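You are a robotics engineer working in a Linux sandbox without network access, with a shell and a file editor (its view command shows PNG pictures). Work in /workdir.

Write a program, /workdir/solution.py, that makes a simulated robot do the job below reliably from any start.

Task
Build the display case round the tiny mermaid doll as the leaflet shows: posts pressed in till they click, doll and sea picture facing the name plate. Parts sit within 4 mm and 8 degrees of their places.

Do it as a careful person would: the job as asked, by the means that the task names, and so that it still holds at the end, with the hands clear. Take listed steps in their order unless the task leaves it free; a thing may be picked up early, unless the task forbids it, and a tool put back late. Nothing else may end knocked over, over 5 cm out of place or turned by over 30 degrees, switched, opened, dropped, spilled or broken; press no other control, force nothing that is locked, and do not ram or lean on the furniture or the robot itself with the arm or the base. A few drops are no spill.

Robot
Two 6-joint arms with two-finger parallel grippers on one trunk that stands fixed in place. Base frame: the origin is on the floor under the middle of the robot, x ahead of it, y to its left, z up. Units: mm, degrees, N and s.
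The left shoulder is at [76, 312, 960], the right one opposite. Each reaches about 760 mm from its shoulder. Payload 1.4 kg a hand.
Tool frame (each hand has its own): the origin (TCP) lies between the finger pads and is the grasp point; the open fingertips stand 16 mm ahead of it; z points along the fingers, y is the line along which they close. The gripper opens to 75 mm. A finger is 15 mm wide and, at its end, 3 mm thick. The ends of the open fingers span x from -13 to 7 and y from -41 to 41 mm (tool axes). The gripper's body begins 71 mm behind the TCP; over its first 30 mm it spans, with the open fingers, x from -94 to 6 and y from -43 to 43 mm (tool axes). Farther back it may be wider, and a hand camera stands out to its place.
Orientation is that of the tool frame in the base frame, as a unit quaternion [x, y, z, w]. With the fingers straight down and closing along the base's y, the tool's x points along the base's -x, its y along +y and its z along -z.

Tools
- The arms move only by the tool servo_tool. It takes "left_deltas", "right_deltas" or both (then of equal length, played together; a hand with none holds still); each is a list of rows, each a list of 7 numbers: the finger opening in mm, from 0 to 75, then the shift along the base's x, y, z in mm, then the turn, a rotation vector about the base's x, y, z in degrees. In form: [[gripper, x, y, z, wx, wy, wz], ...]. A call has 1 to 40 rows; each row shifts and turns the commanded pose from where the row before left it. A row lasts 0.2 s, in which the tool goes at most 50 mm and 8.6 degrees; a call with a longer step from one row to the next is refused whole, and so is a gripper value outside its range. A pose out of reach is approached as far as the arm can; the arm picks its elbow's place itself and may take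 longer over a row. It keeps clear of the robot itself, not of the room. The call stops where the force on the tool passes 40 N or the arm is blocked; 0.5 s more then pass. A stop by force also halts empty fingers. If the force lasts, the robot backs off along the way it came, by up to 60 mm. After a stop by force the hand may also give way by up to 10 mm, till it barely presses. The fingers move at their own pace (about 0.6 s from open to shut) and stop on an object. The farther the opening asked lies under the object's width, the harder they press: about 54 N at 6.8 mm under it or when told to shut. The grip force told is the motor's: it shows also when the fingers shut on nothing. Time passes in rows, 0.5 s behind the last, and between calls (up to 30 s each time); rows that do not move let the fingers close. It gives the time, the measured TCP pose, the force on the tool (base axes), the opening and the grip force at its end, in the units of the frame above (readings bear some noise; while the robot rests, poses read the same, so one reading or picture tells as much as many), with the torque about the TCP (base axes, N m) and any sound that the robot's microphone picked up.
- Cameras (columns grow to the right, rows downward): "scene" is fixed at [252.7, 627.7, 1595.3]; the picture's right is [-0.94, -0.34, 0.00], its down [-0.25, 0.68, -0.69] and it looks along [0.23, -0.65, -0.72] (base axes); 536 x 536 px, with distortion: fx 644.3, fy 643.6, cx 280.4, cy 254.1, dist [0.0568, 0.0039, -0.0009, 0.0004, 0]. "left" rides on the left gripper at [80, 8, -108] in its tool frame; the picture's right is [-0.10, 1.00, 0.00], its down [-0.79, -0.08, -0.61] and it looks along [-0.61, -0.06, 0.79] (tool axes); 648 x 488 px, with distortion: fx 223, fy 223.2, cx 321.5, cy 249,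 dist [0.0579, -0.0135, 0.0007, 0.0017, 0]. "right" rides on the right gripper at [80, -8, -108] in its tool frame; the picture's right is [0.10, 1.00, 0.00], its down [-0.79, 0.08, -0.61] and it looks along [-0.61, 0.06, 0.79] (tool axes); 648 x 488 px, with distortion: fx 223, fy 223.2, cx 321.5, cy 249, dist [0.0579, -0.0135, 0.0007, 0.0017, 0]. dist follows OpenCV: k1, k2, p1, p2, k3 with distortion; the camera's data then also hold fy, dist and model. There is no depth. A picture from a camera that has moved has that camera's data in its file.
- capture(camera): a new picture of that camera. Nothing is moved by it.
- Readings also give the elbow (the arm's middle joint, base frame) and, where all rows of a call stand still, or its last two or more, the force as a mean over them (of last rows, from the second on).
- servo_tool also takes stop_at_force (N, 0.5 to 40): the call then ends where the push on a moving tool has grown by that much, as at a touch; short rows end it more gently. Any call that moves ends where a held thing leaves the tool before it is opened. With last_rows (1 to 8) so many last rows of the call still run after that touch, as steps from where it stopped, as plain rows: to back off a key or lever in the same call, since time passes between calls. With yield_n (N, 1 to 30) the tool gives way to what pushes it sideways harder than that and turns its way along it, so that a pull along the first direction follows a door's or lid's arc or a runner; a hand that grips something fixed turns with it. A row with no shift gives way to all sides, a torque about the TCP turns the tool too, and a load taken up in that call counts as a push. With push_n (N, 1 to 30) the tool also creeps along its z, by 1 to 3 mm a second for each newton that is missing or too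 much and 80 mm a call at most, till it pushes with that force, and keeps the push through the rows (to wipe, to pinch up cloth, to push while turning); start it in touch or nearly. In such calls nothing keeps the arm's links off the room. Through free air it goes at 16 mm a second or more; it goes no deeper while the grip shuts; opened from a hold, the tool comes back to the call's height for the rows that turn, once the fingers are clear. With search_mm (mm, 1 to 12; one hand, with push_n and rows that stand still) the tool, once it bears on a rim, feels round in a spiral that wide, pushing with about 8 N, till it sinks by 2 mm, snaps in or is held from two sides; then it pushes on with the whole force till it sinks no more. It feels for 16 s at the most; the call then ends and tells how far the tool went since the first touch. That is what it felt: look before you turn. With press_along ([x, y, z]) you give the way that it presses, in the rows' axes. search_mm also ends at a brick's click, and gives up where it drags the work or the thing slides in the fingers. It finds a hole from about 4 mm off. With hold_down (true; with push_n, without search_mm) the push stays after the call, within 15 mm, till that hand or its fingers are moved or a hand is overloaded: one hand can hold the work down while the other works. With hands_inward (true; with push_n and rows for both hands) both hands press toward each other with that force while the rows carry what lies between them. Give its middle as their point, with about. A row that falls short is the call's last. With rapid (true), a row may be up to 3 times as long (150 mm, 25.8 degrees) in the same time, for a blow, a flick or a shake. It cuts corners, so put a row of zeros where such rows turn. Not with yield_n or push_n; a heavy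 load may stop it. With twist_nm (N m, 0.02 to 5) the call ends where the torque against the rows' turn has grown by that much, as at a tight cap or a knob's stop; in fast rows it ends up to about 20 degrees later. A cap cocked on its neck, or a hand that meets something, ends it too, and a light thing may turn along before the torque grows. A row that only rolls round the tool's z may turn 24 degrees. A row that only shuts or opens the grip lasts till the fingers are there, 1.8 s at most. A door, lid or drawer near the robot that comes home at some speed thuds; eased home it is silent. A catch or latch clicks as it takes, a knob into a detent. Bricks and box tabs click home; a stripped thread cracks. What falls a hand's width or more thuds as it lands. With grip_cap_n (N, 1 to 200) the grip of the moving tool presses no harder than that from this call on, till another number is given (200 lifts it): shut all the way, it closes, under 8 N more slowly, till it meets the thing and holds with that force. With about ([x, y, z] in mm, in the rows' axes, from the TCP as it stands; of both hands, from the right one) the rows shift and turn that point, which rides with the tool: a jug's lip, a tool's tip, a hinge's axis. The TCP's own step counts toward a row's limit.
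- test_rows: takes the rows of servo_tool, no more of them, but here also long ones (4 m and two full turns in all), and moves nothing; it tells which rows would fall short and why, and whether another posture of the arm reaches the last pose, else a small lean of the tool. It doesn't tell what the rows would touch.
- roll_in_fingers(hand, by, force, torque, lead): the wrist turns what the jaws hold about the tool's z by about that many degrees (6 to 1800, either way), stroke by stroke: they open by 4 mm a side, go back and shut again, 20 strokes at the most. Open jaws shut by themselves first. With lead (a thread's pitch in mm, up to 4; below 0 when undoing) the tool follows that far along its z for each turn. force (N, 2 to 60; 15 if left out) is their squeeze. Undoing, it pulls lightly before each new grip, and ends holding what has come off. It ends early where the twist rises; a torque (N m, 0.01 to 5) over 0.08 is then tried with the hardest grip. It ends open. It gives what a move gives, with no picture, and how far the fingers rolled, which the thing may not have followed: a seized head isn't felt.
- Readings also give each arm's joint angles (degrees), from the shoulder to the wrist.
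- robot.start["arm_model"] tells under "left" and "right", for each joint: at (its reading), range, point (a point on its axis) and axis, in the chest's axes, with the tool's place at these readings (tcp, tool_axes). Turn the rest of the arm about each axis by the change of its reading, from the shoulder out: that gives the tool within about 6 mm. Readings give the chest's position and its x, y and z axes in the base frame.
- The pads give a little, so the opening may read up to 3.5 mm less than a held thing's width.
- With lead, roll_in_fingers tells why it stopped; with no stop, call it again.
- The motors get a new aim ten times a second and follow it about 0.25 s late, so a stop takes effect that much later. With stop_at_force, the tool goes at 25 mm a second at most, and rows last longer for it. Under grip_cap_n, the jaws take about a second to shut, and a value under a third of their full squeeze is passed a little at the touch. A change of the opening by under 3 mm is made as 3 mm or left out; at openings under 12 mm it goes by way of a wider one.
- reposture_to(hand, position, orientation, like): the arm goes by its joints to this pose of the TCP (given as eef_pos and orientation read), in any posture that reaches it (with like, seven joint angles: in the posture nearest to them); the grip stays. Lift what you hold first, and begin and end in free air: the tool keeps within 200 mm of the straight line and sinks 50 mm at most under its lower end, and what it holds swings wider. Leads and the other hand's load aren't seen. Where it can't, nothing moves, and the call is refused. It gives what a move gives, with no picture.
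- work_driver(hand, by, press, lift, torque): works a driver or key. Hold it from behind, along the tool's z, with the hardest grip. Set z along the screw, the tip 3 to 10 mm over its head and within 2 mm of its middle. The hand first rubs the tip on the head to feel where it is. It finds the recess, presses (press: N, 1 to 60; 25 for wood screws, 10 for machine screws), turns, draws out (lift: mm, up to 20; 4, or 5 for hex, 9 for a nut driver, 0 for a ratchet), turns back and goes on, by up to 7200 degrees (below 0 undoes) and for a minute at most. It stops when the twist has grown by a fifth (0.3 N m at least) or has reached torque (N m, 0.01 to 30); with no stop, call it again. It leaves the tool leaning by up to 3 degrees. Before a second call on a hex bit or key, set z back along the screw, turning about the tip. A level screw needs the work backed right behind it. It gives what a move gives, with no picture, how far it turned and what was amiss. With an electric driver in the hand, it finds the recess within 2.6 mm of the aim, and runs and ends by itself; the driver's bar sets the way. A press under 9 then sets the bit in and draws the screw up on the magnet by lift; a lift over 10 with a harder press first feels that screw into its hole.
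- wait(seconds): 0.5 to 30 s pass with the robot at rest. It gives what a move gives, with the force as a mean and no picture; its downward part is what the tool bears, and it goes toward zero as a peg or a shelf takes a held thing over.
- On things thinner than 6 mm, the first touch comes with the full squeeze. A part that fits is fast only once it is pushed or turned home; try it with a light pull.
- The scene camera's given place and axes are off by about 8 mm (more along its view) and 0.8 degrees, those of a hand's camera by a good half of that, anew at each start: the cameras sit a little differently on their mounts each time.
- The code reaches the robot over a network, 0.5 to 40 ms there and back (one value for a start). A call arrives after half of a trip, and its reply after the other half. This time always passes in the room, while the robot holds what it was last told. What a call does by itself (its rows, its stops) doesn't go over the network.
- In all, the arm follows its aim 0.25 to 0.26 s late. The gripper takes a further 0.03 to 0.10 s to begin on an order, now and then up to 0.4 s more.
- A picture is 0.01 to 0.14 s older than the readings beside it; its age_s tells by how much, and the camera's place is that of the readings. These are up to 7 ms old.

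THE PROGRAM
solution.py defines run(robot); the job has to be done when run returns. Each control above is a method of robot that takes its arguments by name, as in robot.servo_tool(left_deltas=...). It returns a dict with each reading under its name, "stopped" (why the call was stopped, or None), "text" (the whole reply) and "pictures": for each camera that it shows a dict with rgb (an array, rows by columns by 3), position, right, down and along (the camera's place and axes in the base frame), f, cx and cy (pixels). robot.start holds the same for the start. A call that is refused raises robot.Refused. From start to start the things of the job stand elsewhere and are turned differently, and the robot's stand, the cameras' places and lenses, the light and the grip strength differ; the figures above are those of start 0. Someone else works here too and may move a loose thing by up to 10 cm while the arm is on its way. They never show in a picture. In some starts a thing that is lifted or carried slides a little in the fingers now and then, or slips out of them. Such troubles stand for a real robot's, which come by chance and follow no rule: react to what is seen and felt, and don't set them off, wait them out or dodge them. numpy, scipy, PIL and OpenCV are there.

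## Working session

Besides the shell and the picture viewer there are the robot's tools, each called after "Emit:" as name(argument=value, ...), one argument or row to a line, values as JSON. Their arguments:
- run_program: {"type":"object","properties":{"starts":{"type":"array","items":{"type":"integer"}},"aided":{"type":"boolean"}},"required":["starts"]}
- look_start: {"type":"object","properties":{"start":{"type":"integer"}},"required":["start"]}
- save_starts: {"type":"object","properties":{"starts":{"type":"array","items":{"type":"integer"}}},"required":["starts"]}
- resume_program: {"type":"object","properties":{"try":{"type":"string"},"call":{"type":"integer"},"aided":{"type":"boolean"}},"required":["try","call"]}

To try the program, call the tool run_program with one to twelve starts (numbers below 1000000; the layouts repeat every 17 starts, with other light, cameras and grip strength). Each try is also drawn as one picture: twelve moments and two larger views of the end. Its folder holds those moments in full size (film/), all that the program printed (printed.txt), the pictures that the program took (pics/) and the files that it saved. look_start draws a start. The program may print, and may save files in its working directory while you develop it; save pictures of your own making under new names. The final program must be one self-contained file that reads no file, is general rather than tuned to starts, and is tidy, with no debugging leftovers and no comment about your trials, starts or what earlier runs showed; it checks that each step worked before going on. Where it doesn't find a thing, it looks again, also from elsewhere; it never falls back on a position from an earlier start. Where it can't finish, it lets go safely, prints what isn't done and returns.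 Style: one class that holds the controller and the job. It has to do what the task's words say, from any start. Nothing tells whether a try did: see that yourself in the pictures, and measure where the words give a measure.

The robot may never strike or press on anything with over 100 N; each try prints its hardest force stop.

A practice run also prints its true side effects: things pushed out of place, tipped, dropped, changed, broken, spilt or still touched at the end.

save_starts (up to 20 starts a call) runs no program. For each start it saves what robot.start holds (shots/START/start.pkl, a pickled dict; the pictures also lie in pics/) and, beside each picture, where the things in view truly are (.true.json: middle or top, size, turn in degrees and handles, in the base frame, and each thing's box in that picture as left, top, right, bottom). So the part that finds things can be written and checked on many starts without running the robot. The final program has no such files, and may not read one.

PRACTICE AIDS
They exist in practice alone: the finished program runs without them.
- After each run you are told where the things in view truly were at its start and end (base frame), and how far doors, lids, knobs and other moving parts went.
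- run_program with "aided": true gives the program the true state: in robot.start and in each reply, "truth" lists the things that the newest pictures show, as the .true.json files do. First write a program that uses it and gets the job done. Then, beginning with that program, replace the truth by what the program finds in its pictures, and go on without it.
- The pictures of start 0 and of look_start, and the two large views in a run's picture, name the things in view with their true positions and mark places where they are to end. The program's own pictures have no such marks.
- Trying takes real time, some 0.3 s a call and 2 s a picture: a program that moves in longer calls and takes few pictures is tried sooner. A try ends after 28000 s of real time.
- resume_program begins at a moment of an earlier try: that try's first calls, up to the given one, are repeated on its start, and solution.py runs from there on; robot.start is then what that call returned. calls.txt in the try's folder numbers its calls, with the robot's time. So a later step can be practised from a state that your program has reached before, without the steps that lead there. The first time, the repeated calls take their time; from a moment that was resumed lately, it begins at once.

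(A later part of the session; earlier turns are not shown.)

```bash
cd /workdir && wc -l src/*.py && cat mk2.sh lg.sh
```

```text
  612 src/a_head.py
  237 src/b_track.py
   97 src/c_move.py
  159 src/d_plan.py
   87 src/dev_base.py
   34 src/dev_e1.py
    6 src/dev_e2.py
   13 src/dev_e3.py
  153 src/e_find.py
  255 src/f_job.py
 1653 total
#!/bin/bash
cd /workdir; cat $(ls src/[a-y]_*.py) "$@" > solution.py; python3 -m py_compile solution.py
#!/bin/bash
# lg.sh RUN : condensed log
for d in runs/$1*; do echo "## $d"; grep -v '^  track\|^   #\|^route\|^viewpoint\|^CHECK' $d/log.txt | cut -c1-${2:-170}; done
```

```bash
cd /workdir && cat src/a_head.py
```

```text
"""Builds the display case round the mermaid doll, in the leaflet's order.

The hand cameras track the edges of the known parts. One Kalman filter holds where the parts are
(on the table, in their holders or in a hand) and how each arm and camera differs from its readings.
Lengths are in mm, angles in degrees and poses are 4 x 4 matrices.
"""
import re
from itertools import product
from types import SimpleNamespace as Record

import cv2
import numpy as np
from scipy.spatial.distance import cdist
from scipy.spatial.transform import Rotation

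UP = np.array([0.0, 0.0, 1.0])
TABLE = 730.0

# The arm's six moving joints: limits, half the width of their friction band, and the band's middle.
JOINT_LOW = np.array([-148.0, -88, 14, -88, 2, -118])
JOINT_HIGH = np.array([173.0, 118, 175, 88, 178, 118])
FRICTION = np.array([0.3, 1.3, 0.85, 0.85, 0.72, 0.55])
DROOP = np.array([0.0, 0.1, 0.1, 0.1, 0.0, 0.0])
STIFFNESS = np.array([1.4, 1.4, 1.4, 0.175, 0.175, 0.175])  # N m for a degree
LEVER = np.array([8.0, 6.0, 5.0, 4.0, 4.0, 2.5])  # about how far the hand goes for a degree
UPPER_ARM, FOREARM, WRIST, HAND = 264.0, np.array([-60.0, 0, 245]), 73.95, np.array([44.0, 0, 166.35])

# Layout of an arm's errors in the filter, with their usual sizes.
OFFSET, MOUNT, SAG, RISE, PLAY = slice(0, 6), slice(6, 12), slice(12, 15), 15, slice(16, 22)
PLAY_SPREAD = np.array([0.15, 0.06, 0.08, 0.08, 0.1, 0.06])
ARM_SPREAD = np.r_[[1.2] * 6, 4, 4, 5, [0.4] * 3, 0.04, 0.15, 0.3, 4, PLAY_SPREAD]
USUAL_SAG = np.array([0.04, 0.3, 0.85])

# A finger's outline as its hand's camera sees it (tool axes; y is counted from the pad).
FINGER = np.array([[6.9, 21.2, -45.4], [6.6, 7.5, -12.0], [6.4, 2.7, 15.65],
                   [5.2, 0.4, 16.4], [-6.3, -0.3, 13.7], [-47.2, 2.1, -31.9]])

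# The kit. A thing's origin is in the middle of its underside and its front looks along its -y.
PLINTH_TOP, HOLE_PITCH, RECESS_DEPTH = 22.0, 50.0, 6.0
POST_LENGTH, TENON = 126.0, 11.0
PANE_WIDTH, PANE_HEIGHT = 91.0, 113.0
CASE_TOP = PLINTH_TOP + POST_LENGTH - TENON

# The doll above its foot, as ellipsoids: colour, middle, radii and rotation vector.
DOLL = [
    ("skin", 0, 0.6, 84.2, 9.5, 9.9, 12.9, 0, 0, 0),
    ("hair", 0, 3.4, 86.6, 11.4, 10.6, 11.3, 0, 0, 0),
    ("hair", 0, 7.1, 72.6, 11.1, 5.6, 15.8, 0, 0, 0),
    ("pink", 0, 0.1, 58.7, 8.3, 8.5, 15.9, 0, 0, 0),
    ("skin", 11.8, -1, 62, 2.8, 2.8, 7.9, -13, -26, 3),
    ("skin", 9.4, -7, 53.8, 8.3, 2.8, 2.8, 1, -19, 41),
    ("teal", 0, -0.2, 45.5, 10.5, 10.3, 12.5, 0, 0, 0),
    ("teal", 0, -1.7, 38.5, 10.3, 10.2, 17.9, 2, 0, 0),
    ("purple", 6.9, -2, 18.4, 8.1, 4.9, 3.9, -83, 21, 19),
]

# Colours as log brightness, red over blue and green over both, each less the table's: usual values and spreads.
COLOURS = {
    "walnut": ((-1.1, 0.2, -0.05), (0.45, 0.28, 0.07)),
    "bright": ((0.0, -0.1, 0.0), (0.5, 0.8, 0.3)),
    "beech": ((-0.25, -0.02, 0.05), (0.2, 0.2, 0.03)),
    "gold": ((-0.7, 0.55, 0.19), (0.55, 0.28, 0.09)),
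    "velvet": ((-1.0, -0.95, -0.17), (0.35, 0.25, 0.09)),
    "blue": ((-0.6, -1.0, 0.04), (0.4, 0.42, 0.13)),
    "not blue": ((0.0, 0.0, 0.0), (2.0, 0.45, 0.3)),
    "sea": ((-0.55, -1.2, 0.1), (0.4, 0.35, 0.08)),
    "plain": ((-0.7, -0.66, -0.09), (0.45, 0.2, 0.06)),
    "teal": ((-0.65, -1.0, 0.21), (0.45, 0.42, 0.14)),
    "pink": ((-0.4, -0.02, -0.2), (0.45, 0.16, 0.07)),
    "hair": ((0.0, -0.39, -0.09), (0.5, 0.12, 0.05)),
    "skin": ((-0.2, -0.02, -0.045), (0.45, 0.14, 0.04)),
    "purple": ((-0.65, -0.4, -0.38), (0.45, 0.28, 0.17)),
}


# ---------------------------------------------------------------- geometry

def frame(turn=np.eye(3), place=(0, 0, 0)):
    pose = np.eye(4)
    pose[:3, :3], pose[:3, 3] = turn, place
    return pose


def shift(x=0.0, y=0.0, z=0.0):
    return frame(place=(x, y, z))


def spin(x=0.0, y=0.0, z=0.0):
    return frame(cv2.Rodrigues(np.radians([x, y, z]))[0])


def hinge(axis, angles):
    """Turns about one axis, for an array of angles."""
    poses = np.zeros(np.shape(angles) + (4, 4))
    i, j = (axis + 1) % 3, (axis + 2) % 3
    poses[..., axis, axis] = poses[..., 3, 3] = 1
    poses[..., i, i] = poses[..., j, j] = np.cos(np.radians(angles))
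    poses[..., j, i] = np.sin(np.radians(angles))
    poses[..., i, j] = -poses[..., j, i]
    return poses


def twist(step):
    """The pose that is shifted by step[:3] and turned by the rotation vector step[3:]."""
    return frame(cv2.Rodrigues(np.radians(step[3:6]))[0], step[:3])


def untwist(pose):
    return np.r_[pose[:3, 3], Rotation.from_matrix(pose[:3, :3]).as_rotvec(degrees=True)]


def inv(pose):
    return frame(pose[:3, :3].T, -pose[:3, :3].T @ pose[:3, 3])


def carry(pose, points):
    return np.asarray(points, float) @ pose[:3, :3].T + pose[:3, 3]


def carry_by_each(poses, points):
    return points @ poses[:, :3, :3].transpose(0, 2, 1) + poses[:, None, :3, 3]


def gap(start, end):
    """Shift and turn from one pose to another, in the axes that both are given in."""
    return untwist(frame(end[:3, :3] @ start[:3, :3].T, end[:3, 3] - start[:3, 3]))


def stepped(pose, step):
    """The pose after a shift and a turn about its own origin, in the axes that it is given in."""
    return frame(twist(step)[:3, :3] @ pose[:3, :3], pose[:3, 3] + step[:3])


def heading(pose):
    return np.degrees(np.arctan2(pose[1, 0], pose[0, 0]))


def wrap(angle, period=360):
    return (angle + period / 2) % period - period / 2


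def norm(vectors):
    return np.linalg.norm(vectors, axis=-1)


def grid(*axes):
    return np.stack(np.meshgrid(*axes, indexing="ij"), -1).reshape(-1, len(axes))


def span(reach, step):
    return np.arange(-int(reach / step), int(reach / step) + 1) * float(step)


def hand_pose(place, azimuth, lean):
    """Fingers leaning from straight down toward the azimuth, closing level, the camera trailing."""
    return shift(*place) @ spin(z=azimuth) @ spin(y=180 - lean)


# ---------------------------------------------------------------- kinematics (side: left -1, right 1)

def chain(side, joints):
    """The tool's pose and the places of shoulder, elbow and the two wrist joints (for one posture or many)."""
    angles = np.transpose(joints)
    pose = shift(60, -300 * side, 960) @ hinge(2, side * angles[0]) @ shift(20)
    places = [pose[..., :3, 3]]
    for angle, link in zip(angles[1:4], ((0, 0, UPPER_ARM), FOREARM, (0, 0, WRIST))):
        pose = pose @ hinge(1, angle) @ shift(*link)
        places.append(pose[..., :3, 3])
    return pose @ hinge(0, side * (angles[4] - 90)) @ hinge(2, side * angles[5]) @ shift(*HAND), np.array(places)


def solve(side, pose):
    """Joint angles for a tool pose; beyond reach the elbow's angle goes on falling below its limit."""
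    wrist = carry(pose, -HAND) - [60, -300 * side, 960]
    azimuth = np.degrees(np.arctan2(wrist[1], wrist[0]))
    local = spin(z=-azimuth) @ pose
    pitch = np.arctan2(local[0, 2], local[2, 2])
    pitch += 2 * np.pi * (pitch < -np.pi / 2)
    yaw = np.degrees(np.arcsin(np.clip(-local[1, 2], -1, 1)))
    roll = heading(spin(x=-yaw) @ spin(y=-np.degrees(pitch)) @ local)
    out, rise = np.hypot(*wrist[:2]) - 20 - WRIST * np.sin(pitch), wrist[2] - WRIST * np.cos(pitch)
    forearm = norm(FOREARM)
    cosine = (out ** 2 + rise ** 2 - UPPER_ARM ** 2 - forearm ** 2) / (2 * UPPER_ARM * forearm)
    bend = np.arccos(max(cosine, -1)) if cosine <= 1 else -np.sqrt(2 * (cosine - 1))
    shoulder = np.arctan2(out, rise) - np.arctan2(forearm * np.sin(bend), UPPER_ARM + forearm * np.cos(bend))
    elbow = bend + np.arctan2(-FOREARM[0], FOREARM[2])
    return np.array([side * azimuth, *np.degrees([shoulder, elbow, pitch - shoulder - elbow]),
                     side * yaw + 90, side * roll])


def joint_room(joints):
    """Degrees to the nearest joint limit; the stretched elbow counts as nearer than it is."""
    return np.minimum((joints - JOINT_LOW) * [1, 1, 0.5, 1, 1, 1], JOINT_HIGH - joints).min(-1)


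def between(start, end, pace):
    """Postures on a straight line in joint space, about so many mm apart, the start left out."""
    count = int(norm((end - start) * LEVER) / pace) + 1
    return np.linspace(start, end, count + 1)[1:]


def bending(side, joints):
    """How the links' weight loads the joints (N m), in one column for each kind of joint."""
    pose, (shoulder, elbow, pitch, wrist) = chain(side, joints)
    level = spin(z=side * joints[0])[:3, 1]
    masses = [(0.9, (shoulder + elbow) / 2), (1.0, (elbow + pitch) / 2), (0.4, (pitch + wrist) / 2),
              (1.0, wrist + pose[:3, :3] @ [10, 0, 60])]
    axes = [level, level, level, side * np.cross(level, wrist - pitch) / WRIST]
    loads = np.zeros((6, 3))
    for j, (place, axis, kind) in enumerate(zip((shoulder, elbow, pitch, wrist), axes, (0, 0, 1, 2))):
        moment = sum(mass * (middle - place) for mass, middle in masses[j:])
        loads[j + 1, kind] = -9.81e-3 * np.cross(moment, UP) @ axis
    return loads


def jacobian(side, joints, spot=np.eye(4)):
    """Shift and turn of a frame on the tool for a degree of each joint."""
    pose = chain(side, joints)[0] @ spot
    return np.array([gap(pose, moved @ spot) for moved in chain(side, joints + 0.01 * np.eye(6))[0]]).T / 0.01


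# ---------------------------------------------------------------- shapes

def edge(start, end, face_a, face_b, spacing=4.0, dark=(0, 0, 0)):
    """Points on an edge. Each row: place, direction, the normals of its two faces, the way to its darker side."""
    start, end = np.asarray(start, float), np.asarray(end, float)
    length = norm(end - start)
    along = (end - start) / length
    inset = min(1.5, length / 4)
    places = start + np.linspace(inset, length - inset, max(2, int(length / spacing)))[:, None] * along
    return np.c_[places, np.tile(np.r_[along, face_a, face_b, dark], (len(places), 1))]


def sides(half_x, half_y):
    """For each side of a rectangle: its normal, its direction and its two ends."""
    half = np.array([half_x, half_y, 0])
    for out, along in (((1, 0, 0), (0, 1, 0)), ((0, 1, 0), (-1, 0, 0)), ((-1, 0, 0), (0, -1, 0)), ((0, -1, 0), (1, 0, 0))):
        out, along = np.array(out, float), np.array(along, float)
        yield out, along, (out - along) * half, (out + along) * half


def box_edges(half_x, half_y, low, high, top=True, bottom=True, spacing=4.0):
    edges = []
    for out, along, a, b in sides(half_x, half_y):
        edges.append(edge(b + low * UP, b + high * UP, out, along, spacing))
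        if top:
            edges.append(edge(a + high * UP, b + high * UP, out, UP, spacing))
        if bottom:
            edges.append(edge(a + low * UP, b + low * UP, out, out, spacing))
    return edges


def ring(radius, height, upright=False):
    """A round edge that shows from above or, if it is the foot of an upright wall, from outside."""
    angle = np.arange(28) * 2 * np.pi / 28
    out = np.c_[np.cos(angle), np.sin(angle), 0 * angle]
    face = out if upright else 0 * out + UP
    return np.c_[radius * out + height * UP, np.cross(UP, out), face, face, 0 * out]


def box_balls(low, high):
    """Balls (place and radius) that about fill a box."""
    radius = (high - low).min() / 2
    counts = np.ceil((high - low - 2 * radius) / max(1.5 * radius, 9)).astype(int) + 1
    places = grid(*[np.linspace(a + radius, b - radius, count) for a, b, count in zip(low, high, counts)])
    return np.c_[places, np.full(len(places), radius)]


def shape(edges, *boxes, clear=False, lumps=None):
    """Edges to track, and boxes (half x, half y, low, high) that take up room and, unless clear, hide things."""
    boxes = [(np.array([-x, -y, low], float), np.array([x, y, high], float)) for x, y, low, high in boxes]
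    return Record(edges=np.vstack(edges), clear=clear, lumps=lumps, boxes=boxes,
                  balls=np.vstack([box_balls(*box) for box in boxes] or [[]]))


def hand_balls(opening):
    """Balls in the tool frame that about fill fingers, body, wrist and camera."""
    balls = [(x, y, -92, 22) for x in (-72, -44, -16) for y in (-24, 0, 24)]
    balls += [(x, y, -77, 6) for x in (-88, 0) for y in range(-36, 37, 12)]
    balls += [(-44, 0, z, 42) for z in (-120, -166)] + [(x, 0, -124, 11) for x in (15, 30, 45, 60)] + [(82, 0, -119, 24)]
    for z in (14.5, 9, 2, -6, -15, -26, -39, -55):
        radius = np.interp(z, (-70, -45, -12, 16), (14, 10.6, 3.8, 1.5))
        back = np.interp(z, (-70, -32, 16), (-88, -48, -8))
        for x in np.linspace(7 - radius, back + radius, int((7 - back) / max(2 * radius, 5)) + 1):
            balls += [(x, way * (opening / 2 + radius), z, radius) for way in (-1, 1)]
    return np.array(balls)


def box_distance(points, low, high):
    outside = np.maximum(low - points, points - high)
    return norm(np.maximum(outside, 0)) + np.minimum(outside.max(-1), 0)


def plinth_shape():
    edges = box_edges(67.9, 67.9, 0, PLINTH_TOP) + [ring(17.75, PLINTH_TOP)]
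    for _, _, _, corner in sides(HOLE_PITCH, HOLE_PITCH):
        middle = corner + PLINTH_TOP * UP
        edges += [edge(middle + a, middle + b, UP, UP, 2.5, -out) for out, _, a, b in sides(5.3, 5.3)]
    return shape(edges, (68, 68, 0, PLINTH_TOP))


def post_shape():
    edges = box_edges(9, 9, TENON, POST_LENGTH - 4, top=False, bottom=False, spacing=5)
    for out, along, a, b in sides(9, 9):
        for way in (along, -along):
            lip = 9 * out + 1.95 * way
            edges.append(edge(lip + TENON * UP, lip + (POST_LENGTH - 6) * UP, out, out, 6, -way))
            edges.append(edge(lip + TENON * UP, 9 * (out + way) + TENON * UP, out, out, 2))
    for out, along, a, b in sides(4.8, 4.8):
        edges += [edge(b + UP, b + TENON * UP, out, along, 2.5), edge(a + 0.2 * UP, b + 0.2 * UP, out, out, 2)]
    return shape(edges, (4.8, 4.8, 0.2, TENON), (9, 9, TENON, POST_LENGTH))


def pane_shape(clear):
    return shape(box_edges(PANE_WIDTH / 2 - 0.1, 1.5, 0, PANE_HEIGHT - 0.1), (PANE_WIDTH / 2, 1.5, 0, PANE_HEIGHT), clear=clear)


def doll_shape():
    """A round foot and ellipsoids (lumps), of which those off the middle come in pairs."""
    rows = [(colour, np.multiply(row, (1, 1, 1, 1, 1, 1, 1, 1, 1) if way > 0 else (-1, 1, 1, 1, 1, 1, 1, -1, -1)))
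            for colour, *row in DOLL for way in ((1, -1) if row[0] else (1,))]
    lumps = Record(colours=np.array([colour for colour, _ in rows]), middles=np.array([row[:3] for _, row in rows]),
                   axes=np.array([spin(*row[6:])[:3, :3] * row[3:6] for _, row in rows]))
    return shape([ring(17, 12.5), ring(17, 1.9, upright=True)], (15.5, 15.5, 0, 14), (15, 12, 14, 72), (11, 12, 72, 97), lumps=lumps)


def lump_depths(lumps, eye, points):
    """Where the ray to each point enters each lump, as a share of the way to the point (infinite if it misses)."""
    back = np.linalg.inv(lumps.axes)
    start, rays = np.einsum("kij,kj->ki", back, eye - lumps.middles), np.einsum("kij,nj->nki", back, points - eye)
    a, b, c = (rays ** 2).sum(2), (rays * start).sum(2), (start ** 2).sum(1) - 1
    return np.where(b * b > a * c * (1 + 1e-6), (-b - np.sqrt(np.abs(b * b - a * c))) / a, np.inf)
< truncated lines 333-337 >
...ump_depths(lumps, eye, edges[:, :3]).min(1) > 1]]
    for colour, middle, axes in zip(lumps.colours, lumps.middles, lumps.axes):
        toward = np.linalg.solve(axes, eye - middle)
        angle = np.linspace(0, 2 * np.pi, int(np.sort(norm(axes.T))[1:].sum()) + 4, endpoint=False)[:, None]
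        _, first, second = np.linalg.svd(toward[None])[2]
        round_ = np.cos(angle) * first + np.sin(angle) * second
        places = middle + (toward / (toward @ toward) + np.sqrt(1 - 1 / (toward @ toward)) * round_) @ axes.T
        along = np.cross(toward, round_) @ axes.T
        depths = lump_depths(lumps, eye, places)
        seen = (depths.min(1) > 1) & np.isinf(depths[:, lumps.colours == colour]).all(1)
        rows.append(np.c_[places, along / norm(along)[:, None], np.zeros((len(places), 9))][seen])
    return np.vstack(rows)


def finger_shape(opening):
    edges = []
    for way in (-1, 1):
        line = (FINGER + [0, opening / 2, 0]) * [1, way, 1]
        edges += [edge(a, b, (0.6, 0, -0.8), (0.6, 0, -0.8), 3) for a, b in zip(line, line[1:])]
    return shape(edges)


SHAPES = {
    "plinth": plinth_shape(),
    "block": shape(box_edges(35.8, 44.9, 0, 17.5), (36, 45, 0, 18)),
    "rack": shape(box_edges(53.1, 84.1, 0, 19.8), (53, 84, 0, 20)),
    "lid": shape(box_edges(65.85, 65.85, 0.5, 13.9), (66, 66, 0, 14), (11, 11, 14, 39)),
    "doll": doll_shape(),
    "post": post_shape(),
    "pane": pane_shape(True),
    "backdrop": pane_shape(False),
}


# The things that stand on the table, and the parts in the holders: name, kind, holder, pose and how loosely held.
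KIT = ("plinth", "doll", "lid", "rack", "block")
POST_PLAY, PANE_PLAY = (0.2, 0.2, 0.2, 0.5, 0.5, 1), (0.5, 0.2, 0.1, 0.7, 0.1, 0.2)
HELD = [(f"post {k}", "post", "block", shift(x, y, 6.5), POST_PLAY) for k, (x, y) in enumerate(grid((-22, 22), (-28, 28)))]
HELD += [(f"pane {k}", "pane", "rack", shift(0, y, 4.8), PANE_PLAY) for k, y in enumerate((-67.5, -22.5, 22.5))]
HELD += [("backdrop", "backdrop", "rack", shift(0, 67.5, 4.8), PANE_PLAY)]


def probes(colour, points, normals=(0, 0, 0)):
    """Points that show a colour, if they have a normal only toward that side."""
    points = np.asarray(points, float).reshape(-1, 3)
    return Record(colour=colour, points=points, normals=np.broadcast_to(normals, points.shape).astype(float))


def border(half_x, half_y, height):
    return np.vstack([np.linspace(a, b, 4, endpoint=False) for _, _, a, b in sides(half_x, half_y)]) + height * UP


def doll_probes():
    lumps, ways = SHAPES["doll"].lumps, Rotation.random(40, random_state=1).apply(UP)
    groups = [probes("teal", (0, -1, 38))]
    for colour in ("teal", "pink", "hair", "skin", "purple"):
        own = lumps.colours == colour
        points = (lumps.middles[own, None] + 0.9 * ways @ lumps.axes[own].transpose(0, 2, 1)).reshape(-1, 3)
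        normals = (ways @ np.linalg.inv(lumps.axes[own])).reshape(-1, 3)
        depths = norm(np.einsum("kij,nkj->nki", np.linalg.inv(lumps.axes), points[:, None] - lumps.middles))
        bare = (depths.min(1) > 0.89) & (depths[:, ~own].min(1) > 1) & ((colour != "skin") | (points[:, 2] < 86))
        groups.append(probes(colour, points[bare], (normals / norm(normals)[:, None])[bare]))
    return groups


# What tells each kind by its colours; the first point is the one that a search starts from.
PROBES = {
    "plinth": [probes("velvet", grid((0, -9, 9), (0, -9, 9), (17,))), probes("walnut", np.r_[border(61, 61, 22), border(30, 30, 22)]),
               probes("bright", border(81, 81, 10))],
    "lid": [probes("gold", grid((0, -4, 4), (0,), (32,))), probes("walnut", np.r_[border(59, 59, 14), border(35, 35, 14)]),
            probes("bright", border(77, 77, 7))],
    "block": [probes("bright", border(38, 47, 9))],
    "rack": [probes("beech", np.r_[[(0, 0, 20)], border(47, 78, 20)])],
    "post": [probes("walnut", np.r_[[(0, 0, 68)], grid((-7, 7), (-7, 7), (18, 68, 121))])],
    "pane": [],
    "backdrop": [probes("blue", grid((0, -20, 20, -39, 39), (0,), (95, 80, 107))),
                 probes("not blue", np.r_[grid((-54, 54), (0,), (65, 85, 105)), grid((-30, 0, 30), (0,), (125,))])],
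    "doll": doll_probes(),
}

# What tells the front of a thing that otherwise looks the same after these turns.
FRONTS = {
    "plinth": ((0, 90, 180, 270), [probes("gold", grid(span(24, 6), (-68.5,), (9, 13)), (0, -1, 0))]),
    "backdrop": ((0, 180), [probes(colour, grid(span(30, 15), (1.5 * way,), (85, 100)), (0, way, 0))
                            for colour, way in (("sea", -1), ("plain", 1))]),
}


# Where the hands look from, one after the other, till all is found: side, place, azimuth and lean.
OUTLOOKS = [(1, (330, -170, 1040), 10, 18), (-1, (330, 380, 1040), -25, 18), (1, (330, 40, 1040), 15, 18),
            (-1, (330, 190, 1040), -10, 18), (1, (330, -330, 1060), 25, 22), (-1, (300, 520, 1060), -20, 22),
            (1, (430, -120, 1060), 0, 30), (-1, (430, 280, 1060), 0, 30), (1, (260, -100, 1000), 10, 35),
            (-1, (240, 300, 1000), 10, 35), (1, (460, -300, 1020), 75, 30), (-1, (440, 500, 1020), -75, 30)]


def handling(top, depths, azimuths, best_lean, offsets=(0,), **facts):
    """Grips on a part (pose, depth under its top, how much it is liked) and further facts about handling it."""
    return Record(grips=[(hand_pose((x, 0, top - depth), azimuth, lean), depth,
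                          -abs(lean - best_lean) / 8 - abs(x) / 6 - abs(depth - depths[0]) / 12)
                         for depth, azimuth, lean, x in grid(depths, azimuths, np.arange(-50, 66, 5), offsets)], **facts)


# opening: of the fingers beside it; widths: read while it is held; entry: the height over its place at which
# it first touches; turns: those that leave it looking the same.
HANDLING = {
    "post": handling(POST_LENGTH, (18,), (0, 90, 180, 270), 25, opening=34, widths=(14, 21), entry=TENON,
                     turns=(0, 90, 180, 270)),
    "pane": handling(PANE_HEIGHT, (15, 8, 30, 45), (0, 180), 30, (-12, 0, 12), opening=20, widths=(0.7, 5),
                     entry=CASE_TOP - PLINTH_TOP, turns=(0, 180)),
    "doll": handling(97, (12,), np.arange(0, 360, 15), 20, opening=44, widths=(9, 32), entry=RECESS_DEPTH, turns=(0,)),
    "lid": handling(39, (8,), np.arange(0, 360, 15), 25, opening=44, widths=(6, 28), entry=6, turns=(0, 90, 180, 270)),
}
HANDLING["backdrop"] = Record(**{**vars(HANDLING["pane"]), "turns": (0,)})

# The leaflet's steps: the kind of part, and its place on the plinth.
STEPS = [
    ("left back post", "post", shift(-HOLE_PITCH, HOLE_PITCH, PLINTH_TOP - TENON)),
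    ("right back post", "post", shift(HOLE_PITCH, HOLE_PITCH, PLINTH_TOP - TENON)),
    ("sea backdrop", "backdrop", shift(0, HOLE_PITCH, PLINTH_TOP)),
    ("doll", "doll", shift(0, 0, PLINTH_TOP - RECESS_DEPTH)),
    ("left front post", "post", shift(-HOLE_PITCH, -HOLE_PITCH, PLINTH_TOP - TENON)),
    ("right front post", "post", shift(HOLE_PITCH, -HOLE_PITCH, PLINTH_TOP - TENON)),
    ("left pane", "pane", shift(-HOLE_PITCH, 0, PLINTH_TOP) @ spin(z=90)),
    ("right pane", "pane", shift(HOLE_PITCH, 0, PLINTH_TOP) @ spin(z=90)),
    ("front pane", "pane", shift(0, -HOLE_PITCH, PLINTH_TOP)),
    ("lid", "lid", shift(0, 0, CASE_TOP)),
]


# ---------------------------------------------------------------- pictures

def picture(data):
    """A camera's picture with its lens, its reported pose and a copy in which dark and light edges weigh alike."""
    u, _, v = np.linalg.svd(np.array([data["right"], data["down"], data["along"]]).T)
    rgb = np.asarray(data["rgb"])
    return Record(rgb=rgb, told=frame(u @ v, data["position"]), size=np.array(rgb.shape[1::-1]),
                  focal=np.array([data["f"], data.get("fy", data["f"])]), middle=np.array([data["cx"], data["cy"]]),
                  dist=np.array(data.get("dist", np.zeros(5)), float), masked=np.zeros(rgb.shape[:2], np.uint8), maps={},
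                  claimed=np.zeros(rgb.shape[:2], np.uint8),
                  soft=cv2.GaussianBlur(16 * np.sqrt(rgb.astype(np.float32) + 4), (0, 0), 0.5))


def project(pic, points):
    """Pixels of points that are given in the camera's axes."""
    depth = np.maximum(points[..., 2], 1e-3)
    x, y = np.clip(points[..., 0] / depth, -1.9, 1.9), np.clip(points[..., 1] / depth, -1.5, 1.5)
    k1, k2, p1, p2, k3 = pic.dist
    r = x * x + y * y
    gain = 1 + r * (k1 + r * (k2 + r * k3))
    return np.stack([x * gain + 2 * p1 * x * y + p2 * (r + 2 * x * x),
                     y * gain + p1 * (r + 2 * y * y) + 2 * p2 * x * y], -1) * pic.focal + pic.middle


def in_view(pic, points):
    """Which points (camera axes) fall in the picture and not on the robot's own hand."""
    pixels = project(pic, points)
    inside = (points[..., 2] > 20) & (pixels > 3).all(-1) & (pixels < pic.size - 4).all(-1)
    cell = np.clip(pixels.round().astype(int), 0, pic.size - 1)
    return inside & (pic.masked[cell[..., 1], cell[..., 0]] == 0)


def blot(mask, pic, points):
    """Marks in a mask what the hull of points (camera axes) covers."""
    if (points[:, 2] > 5).any():
        cv2.fillConvexPoly(mask, cv2.convexHull(project(pic, points).round().astype(np.int32)), 1)


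def sample(image, pixels):
    """The image's values between its pixels."""
    flat = pixels.reshape(-1, 2).astype(np.float32)
    grid = np.resize(flat, (len(flat) // 1000 + 1, 1000, 2))
    values = cv2.remap(image, grid[..., 0], grid[..., 1], cv2.INTER_CUBIC, borderMode=cv2.BORDER_REPLICATE)
    return values.reshape(-1, *image.shape[2:])[:len(flat)].reshape(pixels.shape[:-1] + image.shape[2:])


def behind(eye, points, boxes, pad):
    """Which points lie behind one of the boxes as seen from the eye (all in the boxes' axes)."""
    rays = points - eye
    rays[np.abs(rays) < 1e-9] = 1e-9
    hidden = np.zeros(len(points), bool)
    for low, high in boxes:
        a, b = (low - pad - eye) / rays, (high + pad - eye) / rays
        enter, leave = np.minimum(a, b).max(1), np.maximum(a, b).min(1)
        hidden |= (enter < leave) & (enter < 1) & (leave > 0)
    return hidden


def edge_pixels(pic, pose, edges):
    """Pixel, normal and direction of edge points, and +1 or -1 where the normal is known to point to the dark."""
    pixels = project(pic, carry(pose, edges[:, :3]))
    along = project(pic, carry(pose, edges[:, :3] + edges[:, 3:6])) - pixels
    along /= norm(along)[:, None] + 1e-9
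    across = along[:, ::-1] * [1, -1]
    dark = ((project(pic, carry(pose, edges[:, :3] + edges[:, 12:15])) - pixels) * across).sum(1)
    return pixels, across, along, np.sign(dark.round(3))


def find_edges(pic, pixels, across, along, dark, reach):
    """How far along each normal the likeliest edge lies, and how much it is to be trusted (0 to 1)."""
    steps = np.arange(-reach - 1, reach + 1.01, 0.5)
    line = pixels[:, None] + steps[:, None] * across[:, None]
    profile = sum(sample(pic.soft, line + k * along[:, None]) for k in (-1, 0, 1)) / 3
    slope = profile[:, 2:] - profile[:, :-2]
    strength = norm(slope)
    inner, steps = strength[:, 1:-1], steps[2:-2]
    peak = (inner >= strength[:, :-2]) & (inner > strength[:, 2:]) & (slope.sum(2)[:, 1:-1] * dark[:, None] <= 0)
    score = peak * np.sqrt(inner) * np.exp(-0.5 * (steps / (0.8 * reach)) ** 2)
    row, best = np.arange(len(pixels)), score.argmax(1)
    a, b, c = (strength[row, best + k] for k in range(3))
    found = score[row, best] > 0
    return found * (steps[best] + 0.25 * (a - c) / np.minimum(a - 2 * b + c, -1e-6)), found * np.clip((b - 3) / 8, 0, 1)


def edge_score(pic, poses, edges):
    """For each of several poses (thing in camera axes), the mean contrast (0 to 1) across the edges that face the camera."""
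    points = carry_by_each(poses, edges[:, :3])
    pixels = project(pic, points)
    along = project(pic, carry_by_each(poses, edges[:, :3] + edges[:, 3:6])) - pixels
    across = along[..., ::-1] * [1, -1] / (norm(along)[..., None] + 1e-9)
    contrast = norm(sample(pic.soft, pixels + 1.2 * across) - sample(pic.soft, pixels - 1.2 * across))
    facing = np.maximum(turned_to(poses, points, edges[:, 6:9]), turned_to(poses, points, edges[:, 9:12])) >= 0
    return (np.minimum(contrast / 25, 1) * in_view(pic, points) * facing).sum(1) / (facing.sum(1) + 1)


def turned_to(poses, points, normals):
    """The cosine between normals (in the thing's axes) and the way from their points (in its axes) to the camera."""
    return -(normals @ poses[:, :3, :3].transpose(0, 2, 1) * points).sum(-1) / norm(points)


def likeness(pic, colour, points):
    """How much the picture looks like a colour (0 to 1) at points in the camera's axes."""
    if not pic.maps:
        logs = np.log(pic.rgb.astype(np.float32) + 6)
        tones = logs @ np.array([[1 / 3, 1, -0.5], [1 / 3, 0, 1], [1 / 3, -1, -0.5]], np.float32)
        bare = tones[pic.masked == 0]
        table = np.r_[bare[(bare[:, 1] > 0.33) & (bare[:, 0] > np.median(bare[:, 0]))], [(4.87, 0.46, 0.01)] * 3000]
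        pic.maps["tones"] = cv2.GaussianBlur(tones, (0, 0), 0.6) - np.median(table, 0)
    if colour not in pic.maps:
        usual, spread = COLOURS[colour]
        pic.maps[colour] = 1 / (1 + (((pic.maps["tones"] - usual) / spread) ** 2).sum(2) ** 2 / 4)
    cell = np.clip(project(pic, points).round().astype(int), 0, pic.size - 1)
    spoken_for = pic.claimed[cell[..., 1], cell[..., 0]] * (colour == "walnut")
    return pic.maps[colour][cell[..., 1], cell[..., 0]] * (1 - 0.65 * spoken_for)


def colour_score(pic, poses, groups):
    """For each of several poses (thing in camera axes), how well all groups of probes show their colours (0 to 1)."""
    score = np.ones(len(poses))
    for group in groups:
        points = carry_by_each(poses, group.points)
        weight = np.where(group.normals.any(1), np.clip(turned_to(poses, points, group.normals) - 0.2, 0, 1), 1)
        values = np.where(in_view(pic, points), likeness(pic, group.colour, points), 0.25)
        score *= ((weight * values).sum(1) + 0.15) / (weight.sum(1) + 0.3)
    return score ** (1 / len(groups))


def twists(steps):
    poses = np.tile(np.eye(4), (len(steps), 1, 1))
    poses[:, :3, :3], poses[:, :3, 3] = Rotation.from_rotvec(steps[:, 3:], degrees=True).as_matrix(), steps[:, :3]
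    return poses


def hunt(score, poses, about, spread, random, rounds=(1, 0.7, 0.4, 0.2)):
    """Poses, the best scoring first. Round by round, the best are varied along and about a frame in the thing."""
    for shrink in rounds:
        best = poses[np.argsort(-score(poses))[:40]]
        steps = random.normal(size=(len(best) * 20, 6)) * spread * shrink
        poses = np.r_[best, np.repeat(best, 20, 0) @ about @ twists(steps) @ inv(about)]
    return poses[np.argsort(-score(poses))]


def edges_in(pose, edges):
    """A thing's edges in the axes that its pose is given in."""
    return np.c_[carry(pose, edges[:, :3]), (edges[:, 3:].reshape(-1, 3) @ pose[:3, :3].T).reshape(-1, 12)]
```

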